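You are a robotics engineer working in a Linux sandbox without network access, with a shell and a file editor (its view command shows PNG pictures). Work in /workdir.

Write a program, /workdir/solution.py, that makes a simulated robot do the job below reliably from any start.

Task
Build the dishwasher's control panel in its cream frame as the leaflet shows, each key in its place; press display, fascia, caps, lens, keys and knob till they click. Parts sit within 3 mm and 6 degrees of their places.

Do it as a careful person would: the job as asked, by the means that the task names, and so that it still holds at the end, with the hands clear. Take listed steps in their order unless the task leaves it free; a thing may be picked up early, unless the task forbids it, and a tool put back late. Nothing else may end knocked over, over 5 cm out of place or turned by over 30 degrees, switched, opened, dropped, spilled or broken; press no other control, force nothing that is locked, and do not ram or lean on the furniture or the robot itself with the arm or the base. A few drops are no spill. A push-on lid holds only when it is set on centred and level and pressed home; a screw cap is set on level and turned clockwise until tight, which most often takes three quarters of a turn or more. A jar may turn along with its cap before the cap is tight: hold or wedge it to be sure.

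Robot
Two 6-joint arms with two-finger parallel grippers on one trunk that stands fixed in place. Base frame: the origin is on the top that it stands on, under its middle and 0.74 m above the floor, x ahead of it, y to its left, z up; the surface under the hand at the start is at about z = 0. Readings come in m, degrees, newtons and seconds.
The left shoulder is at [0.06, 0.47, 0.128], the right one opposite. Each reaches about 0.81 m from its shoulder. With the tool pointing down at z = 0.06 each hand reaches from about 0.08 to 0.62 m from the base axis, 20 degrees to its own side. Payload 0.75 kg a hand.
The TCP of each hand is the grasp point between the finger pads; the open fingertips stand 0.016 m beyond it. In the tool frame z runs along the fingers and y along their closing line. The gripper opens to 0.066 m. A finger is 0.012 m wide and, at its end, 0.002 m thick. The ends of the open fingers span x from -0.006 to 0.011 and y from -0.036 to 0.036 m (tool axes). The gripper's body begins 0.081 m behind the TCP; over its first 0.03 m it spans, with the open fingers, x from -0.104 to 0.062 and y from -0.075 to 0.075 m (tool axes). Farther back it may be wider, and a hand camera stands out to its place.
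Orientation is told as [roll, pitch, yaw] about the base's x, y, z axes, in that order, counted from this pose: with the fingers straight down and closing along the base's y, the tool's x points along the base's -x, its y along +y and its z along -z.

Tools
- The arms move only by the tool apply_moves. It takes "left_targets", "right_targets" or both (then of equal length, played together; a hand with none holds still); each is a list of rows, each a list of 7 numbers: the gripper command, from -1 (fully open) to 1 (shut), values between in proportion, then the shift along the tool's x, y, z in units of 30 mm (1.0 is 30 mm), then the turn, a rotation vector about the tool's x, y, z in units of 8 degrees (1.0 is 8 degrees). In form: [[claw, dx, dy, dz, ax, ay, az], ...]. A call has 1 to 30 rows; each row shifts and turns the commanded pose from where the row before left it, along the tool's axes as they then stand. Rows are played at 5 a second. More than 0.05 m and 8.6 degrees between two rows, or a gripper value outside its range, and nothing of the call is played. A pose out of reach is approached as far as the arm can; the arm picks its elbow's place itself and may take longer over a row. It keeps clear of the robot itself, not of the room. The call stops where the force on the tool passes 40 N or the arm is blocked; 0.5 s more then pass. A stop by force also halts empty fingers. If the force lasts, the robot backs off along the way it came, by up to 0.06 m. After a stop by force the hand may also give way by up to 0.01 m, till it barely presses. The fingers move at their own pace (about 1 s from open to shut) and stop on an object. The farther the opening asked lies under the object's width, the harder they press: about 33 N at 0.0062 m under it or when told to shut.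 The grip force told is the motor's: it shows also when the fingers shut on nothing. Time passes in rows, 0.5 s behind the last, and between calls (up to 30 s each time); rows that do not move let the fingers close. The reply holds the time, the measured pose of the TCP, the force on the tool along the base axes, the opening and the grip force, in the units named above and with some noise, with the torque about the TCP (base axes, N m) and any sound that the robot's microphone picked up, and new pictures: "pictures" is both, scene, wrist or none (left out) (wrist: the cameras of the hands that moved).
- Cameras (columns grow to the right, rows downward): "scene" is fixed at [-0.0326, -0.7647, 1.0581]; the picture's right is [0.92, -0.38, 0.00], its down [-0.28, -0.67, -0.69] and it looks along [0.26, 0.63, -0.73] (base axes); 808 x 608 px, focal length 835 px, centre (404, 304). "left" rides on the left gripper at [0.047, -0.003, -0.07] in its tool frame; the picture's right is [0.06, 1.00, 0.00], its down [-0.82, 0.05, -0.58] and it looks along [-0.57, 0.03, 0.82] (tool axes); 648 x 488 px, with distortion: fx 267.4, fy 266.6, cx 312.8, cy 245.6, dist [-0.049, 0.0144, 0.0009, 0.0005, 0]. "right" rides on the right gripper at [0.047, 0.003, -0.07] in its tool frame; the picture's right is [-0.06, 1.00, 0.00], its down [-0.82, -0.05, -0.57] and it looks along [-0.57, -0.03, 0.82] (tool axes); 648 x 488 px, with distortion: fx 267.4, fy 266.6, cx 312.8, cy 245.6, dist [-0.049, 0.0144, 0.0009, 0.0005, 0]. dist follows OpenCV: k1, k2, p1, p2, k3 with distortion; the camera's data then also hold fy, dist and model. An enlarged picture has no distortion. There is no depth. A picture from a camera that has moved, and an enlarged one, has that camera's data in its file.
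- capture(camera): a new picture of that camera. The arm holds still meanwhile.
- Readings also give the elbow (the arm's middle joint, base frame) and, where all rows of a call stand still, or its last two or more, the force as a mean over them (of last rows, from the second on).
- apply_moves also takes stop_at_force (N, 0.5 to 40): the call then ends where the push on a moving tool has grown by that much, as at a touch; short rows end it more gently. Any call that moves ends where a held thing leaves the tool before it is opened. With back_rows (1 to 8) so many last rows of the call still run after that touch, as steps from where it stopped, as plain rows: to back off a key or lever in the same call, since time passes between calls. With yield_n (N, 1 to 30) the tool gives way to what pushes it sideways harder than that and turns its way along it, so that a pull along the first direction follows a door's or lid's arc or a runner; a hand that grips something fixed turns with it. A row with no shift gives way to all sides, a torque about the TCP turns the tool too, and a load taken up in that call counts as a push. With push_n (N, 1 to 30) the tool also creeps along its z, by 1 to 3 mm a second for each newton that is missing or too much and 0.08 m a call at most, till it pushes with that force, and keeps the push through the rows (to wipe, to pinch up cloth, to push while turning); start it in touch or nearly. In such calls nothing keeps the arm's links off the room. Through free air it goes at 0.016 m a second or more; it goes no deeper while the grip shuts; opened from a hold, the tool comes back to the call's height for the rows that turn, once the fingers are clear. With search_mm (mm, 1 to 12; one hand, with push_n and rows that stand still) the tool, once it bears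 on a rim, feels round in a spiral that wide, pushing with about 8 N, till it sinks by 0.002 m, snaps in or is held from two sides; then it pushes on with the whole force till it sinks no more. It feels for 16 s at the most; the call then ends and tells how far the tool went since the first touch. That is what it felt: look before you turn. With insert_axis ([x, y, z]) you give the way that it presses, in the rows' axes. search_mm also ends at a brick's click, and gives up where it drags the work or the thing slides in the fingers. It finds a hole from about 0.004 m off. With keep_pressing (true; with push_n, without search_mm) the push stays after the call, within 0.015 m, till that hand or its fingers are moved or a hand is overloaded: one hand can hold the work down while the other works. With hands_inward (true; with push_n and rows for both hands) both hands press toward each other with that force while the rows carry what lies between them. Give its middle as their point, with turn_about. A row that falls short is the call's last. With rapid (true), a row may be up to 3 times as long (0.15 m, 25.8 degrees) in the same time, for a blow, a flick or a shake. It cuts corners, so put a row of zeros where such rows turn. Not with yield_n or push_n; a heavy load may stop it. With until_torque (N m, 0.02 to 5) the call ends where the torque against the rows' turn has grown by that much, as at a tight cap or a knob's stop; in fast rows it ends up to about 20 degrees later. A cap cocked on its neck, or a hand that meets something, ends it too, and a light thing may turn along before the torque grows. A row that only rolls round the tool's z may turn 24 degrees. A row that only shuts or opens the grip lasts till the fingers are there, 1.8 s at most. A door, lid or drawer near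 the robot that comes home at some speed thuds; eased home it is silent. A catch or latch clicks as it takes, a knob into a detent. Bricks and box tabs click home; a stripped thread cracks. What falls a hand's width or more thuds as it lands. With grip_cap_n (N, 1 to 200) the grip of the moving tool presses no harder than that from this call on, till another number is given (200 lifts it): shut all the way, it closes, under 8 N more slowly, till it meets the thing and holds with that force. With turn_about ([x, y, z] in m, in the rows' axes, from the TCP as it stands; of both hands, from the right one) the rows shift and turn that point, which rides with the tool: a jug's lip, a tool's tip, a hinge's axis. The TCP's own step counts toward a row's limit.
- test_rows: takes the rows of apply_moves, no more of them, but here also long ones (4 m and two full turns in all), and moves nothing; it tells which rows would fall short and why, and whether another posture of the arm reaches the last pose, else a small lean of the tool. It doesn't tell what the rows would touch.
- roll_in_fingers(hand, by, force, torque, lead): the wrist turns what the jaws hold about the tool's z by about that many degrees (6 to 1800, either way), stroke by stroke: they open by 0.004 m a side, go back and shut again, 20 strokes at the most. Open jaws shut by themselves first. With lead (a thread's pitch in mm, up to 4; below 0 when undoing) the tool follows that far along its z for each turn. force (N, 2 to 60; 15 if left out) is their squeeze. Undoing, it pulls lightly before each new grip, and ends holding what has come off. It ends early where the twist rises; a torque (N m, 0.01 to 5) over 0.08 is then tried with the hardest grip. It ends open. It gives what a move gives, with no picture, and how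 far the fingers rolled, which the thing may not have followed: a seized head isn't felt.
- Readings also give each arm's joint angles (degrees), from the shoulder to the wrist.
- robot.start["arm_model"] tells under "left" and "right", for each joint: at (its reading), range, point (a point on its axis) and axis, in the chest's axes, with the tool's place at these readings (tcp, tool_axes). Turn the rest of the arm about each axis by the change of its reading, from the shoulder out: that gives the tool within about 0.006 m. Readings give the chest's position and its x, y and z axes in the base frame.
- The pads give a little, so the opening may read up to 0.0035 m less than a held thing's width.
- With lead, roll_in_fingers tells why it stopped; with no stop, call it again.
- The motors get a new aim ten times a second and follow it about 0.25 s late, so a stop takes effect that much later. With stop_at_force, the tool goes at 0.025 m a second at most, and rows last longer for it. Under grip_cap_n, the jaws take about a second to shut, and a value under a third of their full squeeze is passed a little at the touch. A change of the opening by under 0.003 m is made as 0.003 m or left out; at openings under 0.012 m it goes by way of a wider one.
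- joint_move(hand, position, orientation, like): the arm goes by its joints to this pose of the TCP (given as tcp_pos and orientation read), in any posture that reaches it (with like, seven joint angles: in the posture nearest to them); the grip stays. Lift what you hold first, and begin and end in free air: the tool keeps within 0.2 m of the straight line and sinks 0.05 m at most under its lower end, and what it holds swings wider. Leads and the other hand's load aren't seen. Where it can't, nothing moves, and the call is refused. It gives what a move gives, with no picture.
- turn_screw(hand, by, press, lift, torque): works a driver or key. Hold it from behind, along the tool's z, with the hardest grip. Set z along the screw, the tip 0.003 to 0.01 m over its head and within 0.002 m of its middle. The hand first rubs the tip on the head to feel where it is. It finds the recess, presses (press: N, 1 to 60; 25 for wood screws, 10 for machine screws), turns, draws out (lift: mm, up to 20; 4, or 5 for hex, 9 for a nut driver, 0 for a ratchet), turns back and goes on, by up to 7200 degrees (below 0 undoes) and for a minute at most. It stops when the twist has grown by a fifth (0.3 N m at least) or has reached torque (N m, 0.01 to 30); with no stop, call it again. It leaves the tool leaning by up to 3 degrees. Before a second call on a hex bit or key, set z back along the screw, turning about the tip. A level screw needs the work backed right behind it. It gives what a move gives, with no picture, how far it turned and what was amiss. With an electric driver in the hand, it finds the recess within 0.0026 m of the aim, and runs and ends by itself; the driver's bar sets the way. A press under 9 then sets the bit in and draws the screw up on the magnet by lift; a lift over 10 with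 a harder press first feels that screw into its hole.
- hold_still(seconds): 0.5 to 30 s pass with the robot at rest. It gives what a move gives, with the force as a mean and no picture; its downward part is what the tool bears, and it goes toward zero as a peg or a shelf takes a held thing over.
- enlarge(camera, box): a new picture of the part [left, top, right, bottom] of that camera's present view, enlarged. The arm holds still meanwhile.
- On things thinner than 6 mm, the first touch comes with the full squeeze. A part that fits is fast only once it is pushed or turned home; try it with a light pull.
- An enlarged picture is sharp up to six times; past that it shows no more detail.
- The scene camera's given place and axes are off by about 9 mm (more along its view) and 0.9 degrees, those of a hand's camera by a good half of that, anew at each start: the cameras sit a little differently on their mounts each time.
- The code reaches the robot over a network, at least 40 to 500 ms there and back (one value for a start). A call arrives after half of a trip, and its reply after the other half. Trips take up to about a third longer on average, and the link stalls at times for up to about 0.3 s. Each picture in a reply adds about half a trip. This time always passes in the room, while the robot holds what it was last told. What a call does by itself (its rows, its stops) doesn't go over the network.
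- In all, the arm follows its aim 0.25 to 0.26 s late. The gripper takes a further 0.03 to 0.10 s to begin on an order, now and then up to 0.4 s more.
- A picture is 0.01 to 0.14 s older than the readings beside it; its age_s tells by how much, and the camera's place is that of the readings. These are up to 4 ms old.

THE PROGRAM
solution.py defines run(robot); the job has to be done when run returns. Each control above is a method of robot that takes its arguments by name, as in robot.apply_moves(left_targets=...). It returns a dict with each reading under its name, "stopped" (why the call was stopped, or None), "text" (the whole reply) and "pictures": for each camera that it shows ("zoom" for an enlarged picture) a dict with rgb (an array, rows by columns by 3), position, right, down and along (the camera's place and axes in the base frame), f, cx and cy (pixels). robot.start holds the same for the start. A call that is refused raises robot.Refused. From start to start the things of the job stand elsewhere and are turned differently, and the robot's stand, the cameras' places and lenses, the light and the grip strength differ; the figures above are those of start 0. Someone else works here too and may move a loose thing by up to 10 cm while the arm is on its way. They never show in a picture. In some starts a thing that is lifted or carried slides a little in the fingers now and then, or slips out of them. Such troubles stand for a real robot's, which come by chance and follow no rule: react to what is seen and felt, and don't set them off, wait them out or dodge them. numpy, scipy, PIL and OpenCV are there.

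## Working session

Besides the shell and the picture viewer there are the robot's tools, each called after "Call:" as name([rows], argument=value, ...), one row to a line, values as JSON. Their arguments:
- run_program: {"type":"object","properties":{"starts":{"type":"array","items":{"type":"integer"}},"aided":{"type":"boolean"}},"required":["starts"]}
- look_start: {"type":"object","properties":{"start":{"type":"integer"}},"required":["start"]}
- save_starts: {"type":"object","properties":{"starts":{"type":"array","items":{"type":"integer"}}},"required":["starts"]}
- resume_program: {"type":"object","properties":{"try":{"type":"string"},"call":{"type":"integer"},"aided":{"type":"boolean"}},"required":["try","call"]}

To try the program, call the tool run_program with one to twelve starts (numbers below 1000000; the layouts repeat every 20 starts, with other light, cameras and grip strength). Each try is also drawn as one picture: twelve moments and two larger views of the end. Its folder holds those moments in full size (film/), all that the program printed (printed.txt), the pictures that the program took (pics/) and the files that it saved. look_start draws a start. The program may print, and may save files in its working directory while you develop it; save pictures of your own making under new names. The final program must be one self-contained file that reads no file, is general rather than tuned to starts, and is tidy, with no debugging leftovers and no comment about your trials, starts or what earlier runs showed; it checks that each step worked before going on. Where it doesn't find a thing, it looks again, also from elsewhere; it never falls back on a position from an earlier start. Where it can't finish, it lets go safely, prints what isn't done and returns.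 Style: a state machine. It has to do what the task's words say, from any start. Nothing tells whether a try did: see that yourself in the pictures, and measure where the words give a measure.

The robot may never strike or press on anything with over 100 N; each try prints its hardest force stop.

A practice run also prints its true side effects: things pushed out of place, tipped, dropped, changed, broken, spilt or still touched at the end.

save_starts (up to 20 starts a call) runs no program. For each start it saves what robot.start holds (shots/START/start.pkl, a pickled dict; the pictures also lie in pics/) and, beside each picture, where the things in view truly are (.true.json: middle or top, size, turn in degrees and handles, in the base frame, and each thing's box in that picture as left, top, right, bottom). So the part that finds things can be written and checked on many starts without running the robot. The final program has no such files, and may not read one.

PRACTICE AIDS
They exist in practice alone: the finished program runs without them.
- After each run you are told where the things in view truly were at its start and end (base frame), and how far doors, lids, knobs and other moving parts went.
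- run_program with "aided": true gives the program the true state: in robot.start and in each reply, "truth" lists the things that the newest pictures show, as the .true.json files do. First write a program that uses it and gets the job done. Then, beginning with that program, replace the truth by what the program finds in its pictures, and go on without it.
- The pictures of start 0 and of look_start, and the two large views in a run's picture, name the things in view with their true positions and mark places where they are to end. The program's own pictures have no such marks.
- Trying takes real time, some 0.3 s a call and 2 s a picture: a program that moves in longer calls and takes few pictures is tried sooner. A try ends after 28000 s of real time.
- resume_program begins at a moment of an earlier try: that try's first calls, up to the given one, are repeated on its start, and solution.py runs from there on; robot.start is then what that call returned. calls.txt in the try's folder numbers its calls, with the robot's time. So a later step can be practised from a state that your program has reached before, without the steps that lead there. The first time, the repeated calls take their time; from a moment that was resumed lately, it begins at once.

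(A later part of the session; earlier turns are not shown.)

```bash
cd /workdir && cat src/f_calibration.py src/g_finding.py src/h_bench.py
```

```text
# ---------------------------------------------------------------- calibration

ERROR_SIZES = np.array([25, 25, 4, 4] + [2.5] * 5 + [6] * 3 + [1] * 3)


def whitener(covariance):
    return np.linalg.inv(np.linalg.cholesky(covariance))


def fit_frame(picture, guess):
    """Finds the frame in a picture whose camera may be some centimetres and degrees off; None if it fails."""
    swings = picture.pose @ grid_of((0, 0, 0, 5, 5, 6), (1, 1, 1, 0.5, 0.5, 1)) @ inverse(picture.pose)
    best = None
    for across, along in itertools.product((0, 30, -30), (0, 25, -25, 50, -50, 75, -75)):
        start = guess @ shifted(along, across)
        rough, = likely_poses([picture], FRAME.shape, [swings @ start], 0.0075)
        for lift in 0, -10, 10:
            fit = Fit([picture], FRAME.shape, rough @ shifted(z=lift), (10, 10, 10, 4, 4, 4), (8, 6, 4, 3))
            if fit.count > 250 and fit.share > (best.share if best else 0.88):
                best = fit
        if best and best.share > 0.92:
            break
    return best


def pins_shown(picture, pose):
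    """How orange the picture is where the frame's pins would stand."""
    pixels = picture.project(carry(inverse(picture.pose) @ pose, [(x, y, 12) for x, y in PINS]))
    rgb = picture.colours(pixels[:, None] + np.array(list(itertools.product(range(-2, 3), repeat=2)))) + 8
    return float(((rgb[..., 0] > 2 * rgb[..., 2]).mean(1) * picture.shows(pixels)).sum())


class Calibration:
    """Finds an arm's errors from views of the frame and of its own fingertips."""

    def __init__(self, arm, frame):
        self.arm, self.frame = arm, frame
        self.views, self.pictures, self.tips = [], [], None
        self.pins = 0.0     # above zero if the frame faces the way it was taken to

    def add(self, picture):
        """Takes in a picture from the present pose; tells whether the frame was found in it."""
        arm = self.arm
        self._measure_tips(picture)
        fit = fit_frame(picture, self.frame)
        if fit is None:
            return False
        self.pins += pins_shown(picture, fit.pose) - pins_shown(picture, fit.pose @ turned('z', 180))
        floor = np.diag(np.square([0.4, 0.4, 0.4, 0.15, 0.1, 0.1]))
        self.views.append((arm.angles, inverse(picture.pose) @ fit.pose, whitener(fit.covariance + floor)))
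        arm.set_errors(least_squares(self._misses, arm.errors, loss='soft_l1', f_scale=2, x_scale=ERROR_SIZES).x)
        return True

    def _measure_tips(self, picture):
        if self.tips is not None and len(self.pictures) >= 4:
            return
        picture = picture.duplicate()
        picture.pose, picture.free[:] = np.eye(4), 1
        self.pictures.append(picture)
        shape, told = finger_shape(WIDE_OPEN), inverse(self.arm.told_mount) @ TIPS
        rough, = likely_poses([picture], shape, [told @ grid_of((12, 12, 12), 1.2)], 0.0056)
        fit = Fit(self.pictures, shape, told, (8, 8, 8, 1, 1, 1), (5, 3, 3), start=rough)
        if fit.share > 0.6:
            self.tips = fit.pose, whitener(fit.covariance + np.diag(np.square([0.3, 0.2, 0.3, 1, 1, 0.1])))
        else:
            self.pictures.pop()

    def _misses(self, errors):
        arm = self.arm
        arm.set_errors(errors)
        misses = [errors / ERROR_SIZES]
        for angles, seen, weights in self.views:
            misses.append(weights @ twist_of(inverse(arm.pose_at(angles) @ arm.mount @ seen) @ self.frame))
        if self.tips is not None:
            misses.append(self.tips[1] @ twist_of(inverse(arm.mount @ self.tips[0])))
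        return np.concatenate(misses)


# ---------------------------------------------------------------- finding things on the blue mat

CELL = 2.0      # of the view from above


def mat_colour(picture):
    rgb = picture.rgb[picture.free > 0][::7] + 1
    blue = (rgb[:, 2] > 1.15 * rgb[:, 0]) & (rgb[:, 2] > rgb[:, 1]) & (rgb[:, 2] > 60)
    return np.median(rgb[blue], axis=0) if blue.sum() > 100 else np.array([110.0, 140.0, 165.0])


def colour_classes(rgb, mat):
    """Sorts colours by how they differ from the mat's, which takes out the light and the camera's cast."""
    ratio = np.log((rgb + 8) / (mat + 8))
    red, green, light = ratio[..., 0] - ratio[..., 2], ratio[..., 1] - ratio[..., 2], ratio.mean(-1)
    classes = {'blue': (red < 0.22) & (green < 0.22),
               'green': (green > red + 0.1) & (green > 0.3),
               'red': red > green + 0.75,
               'amber': (green > 0.55) & (red > green - 0.1) & (red < green + 0.75)}
    classes['grey'] = ~np.any(list(classes.values()), axis=0)
    classes['light'] = classes['grey'] & (light > -0.25)
    classes['dim'] = (classes['grey'] & ~classes['light']) | classes['amber']
    return classes


def colours_at(picture, points):
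    """The colour classes at a grid of points, and which of these the picture shows."""
    ahead = carry(inverse(picture.pose), points)
    pixels = picture.project(ahead)
    shown = picture.shows(pixels, 8) & (ahead[..., 2] > 20)
    return colour_classes(picture.colours(pixels), mat_colour(picture)), shown


def flat_grid(half_length, half_width, step, z=0.0):
    return np.stack(np.meshgrid(ticks(half_length, step), ticks(half_width, step), z), -1)[:, :, 0]


def colour_shares(picture, kind, pose):
    """How much of a part's face has its colour, and how much of a band around it."""
    length, width, height = kind.face
    points = flat_grid(length / 2 + 8, width / 2 + 8, 1.0, height)
    classes, shown = colours_at(picture, carry(pose, points))
    depths = kind.depths(points[..., 0], points[..., 1])
    zones = shown & (depths > 1), shown & (depths < -3) & (depths > -8)
    return [(classes[kind.colour] & zone).sum() / max(zone.sum(), 1) for zone in zones]


class TopView:
    """A picture as seen from straight above, for things at one height."""

    def __init__(self, picture, height):
        self.points = flat_grid(420, 420, CELL, height) + (*picture.pose[:2, 3], 0)
        self.classes, self.known = colours_at(picture, self.points)
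        blue = cv2.erode((self.classes['blue'] & self.known).astype(np.uint8), np.ones((3, 3)))
        self.on_mat = np.zeros_like(blue)
        if blue.any():
            cv2.fillConvexPoly(self.on_mat, cv2.convexHull(cv2.findNonZero(blue)), 1)

    def share(self, cells, stencil):
        """For each place, the share of the stencil's known cells that are among the given ones."""
        known = cv2.filter2D(self.known.astype(np.float32), -1, stencil, borderType=cv2.BORDER_CONSTANT)
        found = cv2.filter2D((cells & self.known).astype(np.float32), -1, stencil, borderType=cv2.BORDER_CONSTANT)
        return found / np.maximum(known, 1), known / stencil.sum()


def stencil(kind, yaw, margin):
    """The cells of a kind's face, grown by a margin."""
    half = math.hypot(*kind.face[:2]) / 2 + 16
    points = carry(turned('z', -yaw), flat_grid(half, half, CELL))
    return np.clip((kind.depths(points[..., 0], points[..., 1]) + margin) / CELL + 0.5, 0, 1).astype(np.float32)


def sightings(picture, kind, barred=None):
    """Places where a patch of the kind's colour and size lies, the likeliest first, with their merits."""
    view = TopView(picture, MAT_HEIGHT + kind.rest + kind.face[2])
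    coloured = view.classes[kind.colour]
    if barred is not None:
        view.known &= ~barred(view.points)
    yaws = np.arange(0, 180, 5 if kind.face[0] > 90 else 10) if kind.period else [0]
    merits = []
    for yaw in yaws:
        inside, seen = view.share(coloured, stencil(kind, yaw, -0.5))
        around, _ = view.share(coloured, stencil(kind, yaw, 8) - stencil(kind, yaw, 2))
        merits.append((inside - around) * np.clip(seen / 0.85, 0, 1) * view.on_mat)
    merit, turn = np.max(merits, axis=0), np.argmax(merits, axis=0)
    found = []
    while merit.max() > 0.35 and len(found) < 4:
        cell = np.unravel_index(merit.argmax(), merit.shape)
        x, y, _ = view.points[cell]
        found.append((float(merit[cell]), planar(x, y, MAT_HEIGHT + kind.rest, yaws[turn[cell]])))
        merit[np.linalg.norm(view.points[..., :2] - (x, y), axis=2) < 0.4 * max(kind.face[:2]) + 8] = 0
    return found


# ---------------------------------------------------------------- the work place

FRAME_DOUBT = np.diag(np.square([2, 2, 1.5, 0.5, 0.5, 0.5]))


class Bench:
    """What is known of the frame, of what is built in it, and of the mat around it."""

    def __init__(self, site):
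        self.site = site            # where the frame was first seen, with y away from the robot
        self.frame = site           # its pose, as last seen by the working arm
        self.doubt = FRAME_DOUBT
        self.built = Shape().include(FRAME.shape)
        self.lookouts = []          # pictures of the mat, the newest last
        self.ruled_out = []         # kinds, with the places where they turned out not to be

    def side_of(self, arm):
        """-1 or 1: at which end of the frame an arm stands."""
        return np.sign(carry(inverse(self.site), arm.shoulder)[0])

    # ---- the panel

    def see_frame(self, picture, blockers=()):
        """Sees anew where the frame is; tells whether the picture shows that."""
        doubt = self.doubt + np.diag(np.square([0.5, 0.5, 0.5, 0.15, 0.15, 0.15]))
        fit = Fit([picture], self.built, self.frame, doubt, picture.reaches(2.5), blockers)
        if fit.share < 0.65 and fit.count > 100:
            groups = [self.frame @ turned('z', yaw) @ grid_of((24, 24), 1) for yaw in ticks(5, 0.5)]
            fit = best_fit(picture, self.built, groups, FRAME_DOUBT, blockers)
        seen = fit.share > 0.65 and fit.count > 100
        if seen:
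            self.frame, self.doubt = fit.pose, fit.covariance
        return seen

    def in_frame(self, points):
        return (np.abs(carry(inverse(self.frame), points)[..., :2]) < (178, 36)).all(-1)

    def has_room(self, points):
        """Whether things can come down to some points without meeting the panel or the mat."""
        points = carry(inverse(self.frame), points)
        return points[:, 2].min() > -1 and not self.built.hides(points, np.array([0, 0, 1e5]), 0.7).any()

    def top_along(self, kind, start, goal):
        """The height of the highest thing that a part may meet between two places."""
        tops = np.vstack([self.built.rows[:, :3]] + [(x, y, top) for x, y, _, _, top in self.built.drums])
        tops = carry(self.frame, tops)
        height = MAT_HEIGHT + 20
        for share in np.linspace(0, 1, 40):
            local = carry(inverse(rigid(goal[:3, :3], (start + share * (goal - start))[:3, 3])), tops)
            near = (np.abs(local[:, :2]) < np.array(kind.face[:2]) / 2 + (20, 25)).all(1)
            height = tops[near, 2].max(initial=height)
        return height

    # ---- the mat

    def spot(self, kind, seat):
        """Where the lookouts show a part of a kind, the nearest to its seat; None if nowhere."""
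        seen = [(merit, pose) for picture in self.lookouts for merit, pose in sightings(picture, kind, self.in_frame)
                if not any(other is kind and apart(pose, place) < 14 for other, place in self.ruled_out)]
        best = max([merit for merit, _ in seen], default=0)
        good = [pose for merit, pose in seen if merit > max(best - 0.12, 0.55)]
        return min(good, key=lambda pose: apart(pose, seat), default=None)

    def forget(self, kind, pose):
        """Paints a part that has been taken away out of the lookouts."""
        corners = kind.corners(pose, 5)
        corners = np.vstack([corners, corners + (0, 0, 40 * (kind is BOARD))])
        for picture in self.lookouts:
            ahead = carry(inverse(picture.pose), corners)
            if ahead[:, 2].min() > 20:
                outline = cv2.convexHull(picture.project(ahead).astype(np.int32))
                cv2.fillConvexPoly(picture.rgb, outline, mat_colour(picture).tolist())

    def free_places(self, kind, wanted):
        """Places where the mat is bare enough for a part and the fingers, the nearest to a wanted one first."""
        places = wanted @ grid_of((240, 120), 15)
        patch = flat_grid(kind.face[0] / 2 + 10, kind.face[1] / 2 + 18, 4).reshape(-1, 3)
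        points = np.array([carry(place, patch) for place in places])
        bare = np.zeros(points.shape[:2], bool)
        for picture in self.lookouts:
            classes, shown = colours_at(picture, points)
            bare[shown] = classes['blue'][shown]
        return sorted(places[bare.mean(1) > 0.98], key=lambda place: apart(place, wanted))

    # ---- a part that has gone astray

    def hunt(self, pictures, kind, around):
        """Finds a part that lies anyhow near a place, on the mat or the panel; None if it is not there."""
        pictures = [picture.duplicate() for picture in pictures]
        for picture in pictures:
            for pixel in Trace(picture, self.built, self.frame, 1).pixels:
                cv2.circle(picture.free, np.round(pixel).astype(int).tolist(), round(picture.focal / 250), 0, -1)
        length, _, height = kind.face
        step = min(12, 340 / length)
        yaws = ticks(min(89, 15 * step), step) if kind.period else [0]
        rise = (self.top_along(kind, around, around) - MAT_HEIGHT) / 2
        middles = shifted(*around[:2, 3], MAT_HEIGHT + rise + height / 2) @ grid_of((60, 60, rise + 2), (2, 2, 4))
        for tilts in [np.eye(4)], [turned(axis, angle) for axis in 'xy' for angle in (-24, 24)]:
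            groups = (middles @ (turned('z', yaw_of(around) + yaw) @ tilt @ shifted(z=-height / 2))
                      for yaw in yaws for tilt in tilts)
            fits = [Fit(pictures, kind.shape, start, (3, 3, 4, 10, 10, 5), pictures[0].reaches(2))
                    for start in likely_poses(pictures, kind.shape, groups, 0.005)[:10]]
            best = max(fits, key=lambda fit: fit.share * min(fit.count / 60, 1))
            if best.share > 0.75 and colour_shares(pictures[0], kind, best.pose)[0] > 0.3:
                return best.pose
        return None
```

```bash
cd /workdir && cat src/i_job.py
```

```text
# ---------------------------------------------------------------- the job


@dataclass(frozen=True, eq=False)
class Step:
    name: str
    kind: Kind
    seat: np.ndarray    # in the frame's axes


FACE = 16.5 + FASCIA_TOP    # the height of the panel's face
STEPS = [Step('circuit board', BOARD, shifted(0, 0, 8)),
         Step('light guide', GUIDE, shifted(-75, 13, 9.5)),
         Step('display', DISPLAY, shifted(18, 2, 9.5)),
         Step('fascia', FASCIA, shifted(0, 0, FACE - FASCIA_TOP)),
         Step('left end cap', CAP, shifted(-150, 0, 15)),
         Step('right end cap', CAP, shifted(150, 0, 15)),
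         Step('lens', LENS, shifted(18, 2, 25)),
         Step('On/Off key', POWER_KEY, shifted(KEY_PLACES[0], KEY_ROW, 25)),
         Step('Half key', OPTION_KEY, shifted(KEY_PLACES[1], KEY_ROW, 25)),
         Step('Dry key', OPTION_KEY, shifted(KEY_PLACES[2], KEY_ROW, 25)),
         Step('Delay key', OPTION_KEY, shifted(KEY_PLACES[3], KEY_ROW, 25)),
         Step('Start key', START_KEY, shifted(KEY_PLACES[4], KEY_ROW, 25)),
         Step('dial ring', RING, shifted(SHAFT, 0, FACE)),
         Step('knob', KNOB, shifted(SHAFT, 0, 39))]
PATIENCE = 6    # how often one step may go wrong
LANE = 64       # parts pass along the frame this far from its middle


@dataclass(frozen=True, eq=False)
class Grip:
    """A way to hold a part, in the part's axes."""
    spot: tuple         # the middle between the fingertips
    width: float        # of the part there
    room: float         # beside each finger before they shut
    turn: np.ndarray    # of the hand

    @property
    def pose(self):
        return shifted(*self.spot) @ shifted(z=5 * abs(self.turn[2, 0])) @ self.turn

    def fingers(self):
        """Points in the space that the fingers need."""
        points = [(x, side * (self.width / 2 + y), -z) for x in (-5, 5) for side in (-1, 1) for z in (0, 5, 10, 20)
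                  for y in np.linspace(1, self.room + 1.2 + 0.47 * z, 6)]
        return carry(self.pose, points)


def holds_for(kind):
    """Where to hold a part, its width there and the room for the fingers; the best first."""
    length, width, _ = kind.face
    aside = min(length / 5, 12) if kind.period else 0
    holds = [((0, 0, kind.tips), width, 8), ((0, 0, kind.tips), width, 4)]
    if kind is BOARD:
        return holds + [((6, 2, 2.3), 27.1, 5)]     # by the display's socket
    return holds + [((x, 0, kind.tips + rise), width, room)
                    for rise, room in ((0, 3), (2.5, 4), (2.5, 2)) for x in (aside, -aside, 0)]


class Job:
    """The state machine: each state is a method that returns the name of the next."""

    def __init__(self, robot):
        self.start = robot.start
        self.arms = [Arm(robot, 'left'), Arm(robot, 'right')]
        self.arm = self.arms[0]     # the one at work; the other is parked
        self.bench = None
        self.todo = list(STEPS)
        self.troubles = 0           # in the present step
        self.fumbles = 0            # grips that have failed in it
        self.lying = None           # the part's pose, where it was last known to be
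        self.astray = False         # whether it may lie other than flat on the mat
        self.eye = None             # from where it was seen there
        self.grip = None
        self.relay = False          # whether it must be set down on its way
        self.held = None            # its pose in the fingers
        self.held_doubt = None

    def run(self):
        state = 'survey'
        while state != 'end':
            try:
                state = getattr(self, state)()
            except Trouble as trouble:
                print(f'{self.todo[0].name if self.todo else "parking"}: {trouble}')
                self.troubles += 1
                if state == 'finish':
                    state = 'end'
                elif self.troubles > PATIENCE or not self.todo:
                    state = 'finish'
                else:
                    state = 'survey' if state == 'survey' else trouble.remedy
        print('Not done: ' + ', '.join(step.name for step in self.todo) if self.todo else 'The panel is built.')

    @property
    def kind(self):
        return self.todo[0].kind

    @property
    def seat(self):
        return self.bench.frame @ self.todo[0].seat

    def use(self, arm):
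        if arm is not self.arm:
            self.arm.park()
            self.arm = arm
            if self.bench:
                self.bench.doubt = FRAME_DOUBT
        return arm

    # ---- the survey

    def survey(self):
        """Finds the frame, calibrates both arms on it and looks over the mat."""
        self.bench = Bench(self.find_frame())
        for arm in sorted(self.arms, key=lambda arm: arm is self.arm):
            arm.park()
        pins = sum(self.calibrate(arm) for arm in self.arms[::-1])
        self.bench.frame = self.bench.site @ turned('z', 0 if pins >= 0 else 180)
        self.troubles = 0
        return 'find'

    def first_looks(self):
        if not self.troubles:
            yield from (arm.placed(self.start['pictures'][arm.side]) for arm in self.arms)
        for arm in self.arms:
            arm.park()
        for x, y in (280, 100), (280, -100), (400, 100), (400, -100), (200, 250), (200, -250):
            yield self.use(self.arms[y < 0]).look_from(hand(x, y, 220 - 10 * self.troubles, 0))

    def find_frame(self):
        for picture in self.first_looks():
            for _, guess in sightings(picture, FRAME)[:2]:
                fit = fit_frame(picture, guess)
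                if fit and fit.count > 400:
                    return planar(*fit.pose[:2, 3], MAT_HEIGHT, wrap(yaw_of(fit.pose) + 90, 180) - 90)
        raise Trouble('the frame is nowhere to be seen')

    def calibrate(self, arm):
        site, side = self.bench.site, self.bench.side_of(arm)
        calibration, inward = Calibration(self.use(arm), site), 90 + 90 * side
        overviews = [(60, 20, 140, 90, -8), (20, 40, 170, 90, -8), (100, 50, 150, 90, -12)]
        details = [(150, 10, 60, 90, -10), (90, 0, 90, inward, 0), (10, 0, 70, inward, 10),
                   (60, 0, 100, 90 - 80 * side, -10), (30, 20, 55, 90, 0), (110, 20, 120, 90, 0),
                   (80, 0, 70, inward, 5)]
        for views, enough in (overviews, 1), (details, 6):
            for along, *view in views:
                if len(calibration.views) < enough:
                    calibration.add(arm.look_from(site @ hand(side * along, *view)))
        if len(calibration.views) < 4 or calibration.tips is None:
            raise Trouble(f'the {arm.side} camera cannot make out the frame and the fingers')
        self.look_round(arm)
        return calibration.pins

    def look_round(self, arm):
        bench, heading = self.bench, 90 + 20 * ((self.troubles + 1) % 3 - 1)
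        for along, across in (60, 20), (60, 150), (280, 150), (280, 20):
            view = bench.site @ hand(bench.side_of(arm) * along, across, 180, heading)
            bench.lookouts.append(self.use(arm).look_from(view))

    # ---- finding the part

    def find(self):
        place = self.bench.spot(self.kind, self.seat)
        if place is None:
            remedy = 'search' if self.lying is None or self.troubles % 2 else 'look_near'
            raise Trouble('the part is not in sight', remedy)
        self.lying, self.astray = self.facing_like_seat(place), False
        return 'approach'

    def search(self):
        """Looks over the whole mat anew."""
        self.bench.lookouts, self.bench.ruled_out = [], []
        for arm in sorted(self.arms, key=lambda arm: arm is not self.arm):
            self.look_round(arm)
        return 'find'

    def look_near(self):
        """Looks from two sides at the place where the part was last known to be."""
        bench, kind = self.bench, self.kind
        arm = self.use(min(self.arms, key=lambda arm: np.linalg.norm(arm.shoulder - self.lying[:3, 3])))
        around = at_height(levelled(self.lying), MAT_HEIGHT)
        pictures = []
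        for heading in 90 + 90 * bench.side_of(arm), 90 - 15 * bench.side_of(arm) * (self.troubles % 3):
            above = planar(*around[:3, 3], yaw_of(bench.site) + heading) @ hand(-20, 0, 150, 0)
            bench.lookouts.append(arm.look_from(above))
            pictures.append(arm.enlarge(kind.corners(shifted(z=15) @ around, 55)))
        bench.see_frame(bench.lookouts[-1])
        pose = bench.hunt(pictures, kind, around)
        if pose is None:
            return 'find'
        self.lying, self.astray = pose, True
        return 'approach'

    def facing_like_seat(self, pose):
        turn = wrap(yaw_of(pose) - yaw_of(self.seat), 180) if self.kind.period else 0
        return planar(*pose[:3, 3], yaw_of(self.seat) + turn)

    # ---- picking it up

    def stances(self, *places):
        """Arms, with turns of the hand in the part's axes, that can hold it at all places; the most natural first."""
        spare = (180,) if self.kind.period else (180, 45, -45, 90, -90)
        for swing, lean in itertools.product((0,) + spare, (0, 10, 20, -15)):
            for arm in sorted(self.arms, key=lambda arm: np.linalg.norm(arm.shoulder - places[0][:3, 3])):
                inward = 180 * (carry(inverse(self.bench.frame), arm.shoulder)[0] > 0)
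                turn = hand(0, 0, 0, inward + swing, lean)
                if all(arm.reaches(shifted(z=lift) @ place @ turn) for place in places for lift in (5, 55)):
                    yield arm, turn

    def choose_grip(self):
        """Picks an arm and a grip, if possible for the whole way; after a fumble, another grip."""
        holds = holds_for(self.kind)
        holds = holds[self.fumbles % len(holds):] + holds
        for self.relay, goal in (False, self.seat), (True, self.middle_place()):
            for (arm, turn), hold in itertools.product(self.stances(self.lying, goal), holds):
                self.grip = Grip(*hold, turn)
                if self.bench.has_room(carry(self.lying, self.grip.fingers())):
                    return arm
        raise Trouble('the fingers cannot get at the part', 'look_near')

    def in_lane(self, along):
        return rigid(self.seat[:3, :3], carry(self.bench.site, (along, LANE, 0)))

    def middle_place(self):
        middle = np.mean([arm.shoulder for arm in self.arms], axis=0)
        return self.in_lane(carry(inverse(self.bench.site), middle)[0])

    def over_part(self, height):
        """The pose for the grip, raised till the fingertips are that far over the part."""
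        return self.lying @ shifted(z=self.kind.face[2] - self.kind.tips + height) @ self.grip.pose

    def approach(self):
        """Goes over the part and sees exactly how it lies."""
        arm, kind, bench = self.use(self.choose_grip()), self.kind, self.bench
        arm.claw = claw_for(self.grip.width + 2 * self.grip.room)
        arm.travel(self.over_part(24))
        picture = arm.enlarge(kind.corners(self.lying, 15))
        step = 170 / kind.face[0]
        yaws = ticks(90 if kind.face[0] < 30 and not self.astray else 14, step) if kind.period else [0]
        yaws = np.r_[yaws, yaws + 180] if kind.period == 360 else yaws
        groups = [self.lying @ turned('z', yaw) @ grid_of((9, 9), 0.8) for yaw in yaws]
        doubt = (2, 2, 2, 3, 3, 3) if self.astray else (3, 3, 1.5, 0.4, 0.4, 3)
        fit = best_fit(picture, kind.shape, groups, doubt, [(bench.built, bench.frame)] * self.astray)
        inside, around = colour_shares(picture, kind, fit.pose)
        if fit.share < 0.68 or inside < 0.3 or (around > 0.4 and not self.astray):
            bench.ruled_out.append((kind, self.lying))
            raise Trouble('the part is not where it was seen', 'look_near')
        askew = abs(wrap(yaw_of(inverse(self.lying) @ fit.pose))) > 25
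        self.lying = fit.pose if self.astray else levelled(fit.pose)
        self.eye = picture.pose[:3, 3]
        return 'approach' if askew else 'grasp'

    def grasp(self):
        arm, kind, grip = self.arm, self.kind, self.grip
        self.fumbles += 1
        arm.settle(self.over_part(6), min(grip.room / 3, 2), 1.0, 3.0)
        if kind.face[0] < 100 and not self.astray:
            self.feel_mat()
        goal = self.lying @ grip.pose
        arm.move(goal, pace=8)
        arm.settle(goal, across=1.8, turn=1.0, height=0.8, tries=4)
        if (arm.pose - goal)[2, 3] > 3.5:
            raise Trouble('something is in the way of the fingers')
        arm.grip(0)
        if not self.holds():
            raise Trouble('the fingers did not get hold of it')
        self.fumbles -= 1
        twist = twist_of(grip.pose @ inverse(arm.pose) @ self.lying)
        self.held = inverse(grip.pose) @ pose_of(twist * (1, 0, 1, 1, 1, 0))
        self.held_doubt = np.diag(np.square([0.8, 0.3, 0.6, 0.6, 0.5, 0.5])) * (4 if self.astray else 1)
        self.bench.forget(kind, self.lying)
        return 'set_down' if self.relay else 'bring'

    def feel_mat(self):
        """Touches the mat on both sides of the part, which tells its height better than the camera does."""
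        arm, touch = self.arm, self.lying @ shifted(z=-self.grip.spot[2]) @ self.grip.pose
        arm.move(shifted(z=-3.5) @ touch, pace=6, touching=True)
        rise = (arm.pose - touch)[2, 3]
        if rise > 4.5:
            raise Trouble('something is in the way of the fingers')
        ray = self.eye - carry(self.lying, (0, 0, self.kind.face[2]))
        self.lying = shifted(*ray * min(rise, 3) / ray[2]) @ self.lying

    def holds(self):
        return -4.5 < self.arm.opening - self.grip.width < 2.5

    def check_hold(self):
        if not self.holds():
            raise Trouble('it slipped out of the fingers')

    # ---- carrying it

    def carry_to(self, place):
        start = levelled(self.arm.pose @ self.held)
        height = max(self.bench.top_along(self.kind, start, place) + 16 - min(self.grip.spot[2], 0), start[2, 3])
        self.arm.move(*[at_height(pose, height) @ inverse(self.held) for pose in (start, place)], pace=25)
        self.check_hold()

    def let_go(self):
        arm = self.arm
        self.lying = arm.pose @ self.held
        arm.grip(self.grip.width + 5)
        self.held = None
        arm.move(shifted(z=self.kind.face[2] - self.kind.tips + 12) @ arm.pose, pace=12)

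    def set_down(self):
        """Puts the part on a free place of the mat, from where a hand can take it to its seat."""
        arm, pose = self.arm, inverse(self.held)
        places = (place for place in self.bench.free_places(self.kind, self.middle_place())
                  if arm.reaches(place @ pose, 30) and any(self.stances(place, self.seat)))
        place = next(places, None)
        if place is None:
            place = at_height(levelled(self.lying), MAT_HEIGHT)
        self.carry_to(place)
        arm.move(shifted(z=-2.5) @ place @ pose, pace=8, touching=True)
        self.let_go()
        self.lying, self.astray = at_height(levelled(self.lying), MAT_HEIGHT), False
        return 'approach'

    def bring(self):
        """Carries the part alongside the frame, looks at both, and only then takes it over its seat."""
        along, side = carry(inverse(self.bench.site), self.seat[:3, 3])[0], self.bench.side_of(self.arm)
        halts = [self.in_lane(along + side * back) for back in range(0, 120, 10)]
        self.carry_to(next((halt for halt in halts if self.arm.reaches(shifted(z=50) @ halt @ inverse(self.held))),
                           halts[-1]))
        if not self.measure():
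            raise Trouble('the frame cannot be made out')
        self.carry_to(self.seat)
        return 'align'

    def measure(self):
        """Sees anew how the part sits in the fingers, and the frame; tells whether that was seen too."""
        arm, kind = self.arm, self.kind
        wide = arm.capture()
        guess = arm.pose @ self.held
        close = wide if kind.face[0] > 90 else arm.enlarge(kind.corners(guess, 12))
        part = Fit([close], kind.shape, guess, self.held_doubt, close.reaches(1.5))
        if part.share < 0.85 or part.strain > 4:
            pitches = ticks(15, min(3, 150 / kind.face[0]))
            groups = [guess @ turned('y', pitch) @ grid_of((12, 0, 6), 0.6) for pitch in pitches]
            slid = best_fit(close, kind.shape, groups, (2.5, 0.6, 3, 1, 3, 0.7))
            part = slid if slid.share > part.share + (0.1 if part.strain < 4 else -0.05) else part
        if part.share < 0.6:
            raise Trouble('the part cannot be made out in the fingers')
        self.held = inverse(arm.pose) @ part.pose
        self.held_doubt = part.covariance + np.diag(np.square([0.3, 0.1, 0.2, 0.2, 0.2, 0.2]))
        return self.bench.see_frame(wide, [(kind.shape, part.pose)])

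    # ---- fitting it

    def over_seat(self, height):
        return self.seat @ shifted(z=height) @ inverse(self.held)

    def align(self):
        arm, kind = self.arm, self.kind
        self.measure()
        arm.move(self.over_seat(kind.entry + 4), pace=10)
        self.measure()
        arm.settle(self.over_seat(kind.entry + 2.5), 0.6, math.degrees(0.8 / kind.face[0]) + 0.03, 1.2, tries=8)
        self.check_hold()
        return 'insert'

    def insert(self):
        """Lowers the part; where it stands on a rim, rubs it round till it sinks."""
        arm, kind = self.arm, self.kind
        lowest = max(kind.entry - kind.tips, 1.3) if kind.press else 0
        for radius in 0, 2.5, 4.5:
            if radius:
                arm.rub(self.over_seat(kind.entry - 1), radius, 5)
            if not arm.clicked:
                arm.move(self.over_seat(0), pace=3, touching=True)
            self.check_hold()
            if arm.clicked or (inverse(self.seat) @ arm.pose @ self.held)[2, 3] < (kind.entry + lowest) / 2:
                self.let_go()
                return 'check'
        raise Trouble('it did not go in')

    def check(self):
        """Looks whether the part sits in its place."""
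        arm, kind, bench = self.arm, self.kind, self.bench
        if arm.clicked:
            return 'advance'
        arm.claw = -1.0
        arm.move(self.seat @ shifted(z=kind.face[2] + 30) @ self.grip.turn)
        picture = arm.capture()
        bench.see_frame(picture, [(kind.shape, self.seat)])
        fit = Fit([picture], kind.shape, self.seat, (0.8, 0.8, 3, 1, 1.5, 0.7), picture.reaches(3),
                  [(bench.built, bench.frame)])
        along, across, height, *angles = fit.change
        placed = math.hypot(along, across) < 2.5 and -3 < height < (5.5 if kind.press else 2.5)
        if fit.share < 0.65 or not placed or np.abs(angles).max() > 4:
            raise Trouble('it does not sit in its place', 'look_near')
        return 'press' if kind.press else 'advance'

    def press(self):
        """Presses on the part with shut fingers, harder and harder, till it clicks."""
        arm, kind = self.arm, self.kind
        along, across, first = kind.press
        spot = self.seat @ shifted(along, across, kind.face[2]) @ self.grip.turn
        arm.claw = 1.0
        arm.move(shifted(z=12) @ spot)
        arm.settle(shifted(z=7) @ spot, across=1.8, turn=2, height=3)
        arm.move(spot, pace=5, touching=True)
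        borne = 0
        for force in range(first, 54, 6):
            if arm.push(spot, list(np.linspace(borne, force, 5)[1:]) + [force]) or arm.clicked:
                break
            borne = force
        arm.move(spot, shifted(z=20) @ spot, pace=20)
        if not arm.clicked:
            self.lying, self.astray = self.seat, True
            raise Trouble('it did not click', 'check' if self.troubles % 2 == 0 else 'approach')
        return 'advance'

    def advance(self):
        step = self.todo.pop(0)
        self.bench.built.include(step.kind.shape, step.seat)
        self.troubles = self.fumbles = 0
        self.lying, self.arm.clicked = None, False
        return 'find' if self.todo else 'finish'

    # ---- when things go wrong

    def recover(self):
        arm = self.arm
        if self.held is not None and arm.clicked:
            self.let_go()
        if arm.clicked:
            return 'advance'
        if self.held is not None and self.holds():
            return 'set_down' if self.relay or self.troubles % 2 == 0 else 'bring'
        dropped, self.held = self.held, None
        arm.grip(arm.opening + 5)
        if dropped is not None:
            self.lying = arm.pose @ dropped
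            if apart(self.lying, self.seat) < 25:
                arm.travel(at_height(arm.pose, TRAVEL))
                return 'check'
        return 'find' if self.lying is None else 'look_near'

    def finish(self):
        if self.held is not None and self.holds():
            self.set_down()
        elif self.todo:
            self.arm.grip(self.arm.opening + 5)
        self.arm.park()
        return 'end'


def run(robot):
    Job(robot).run()
```

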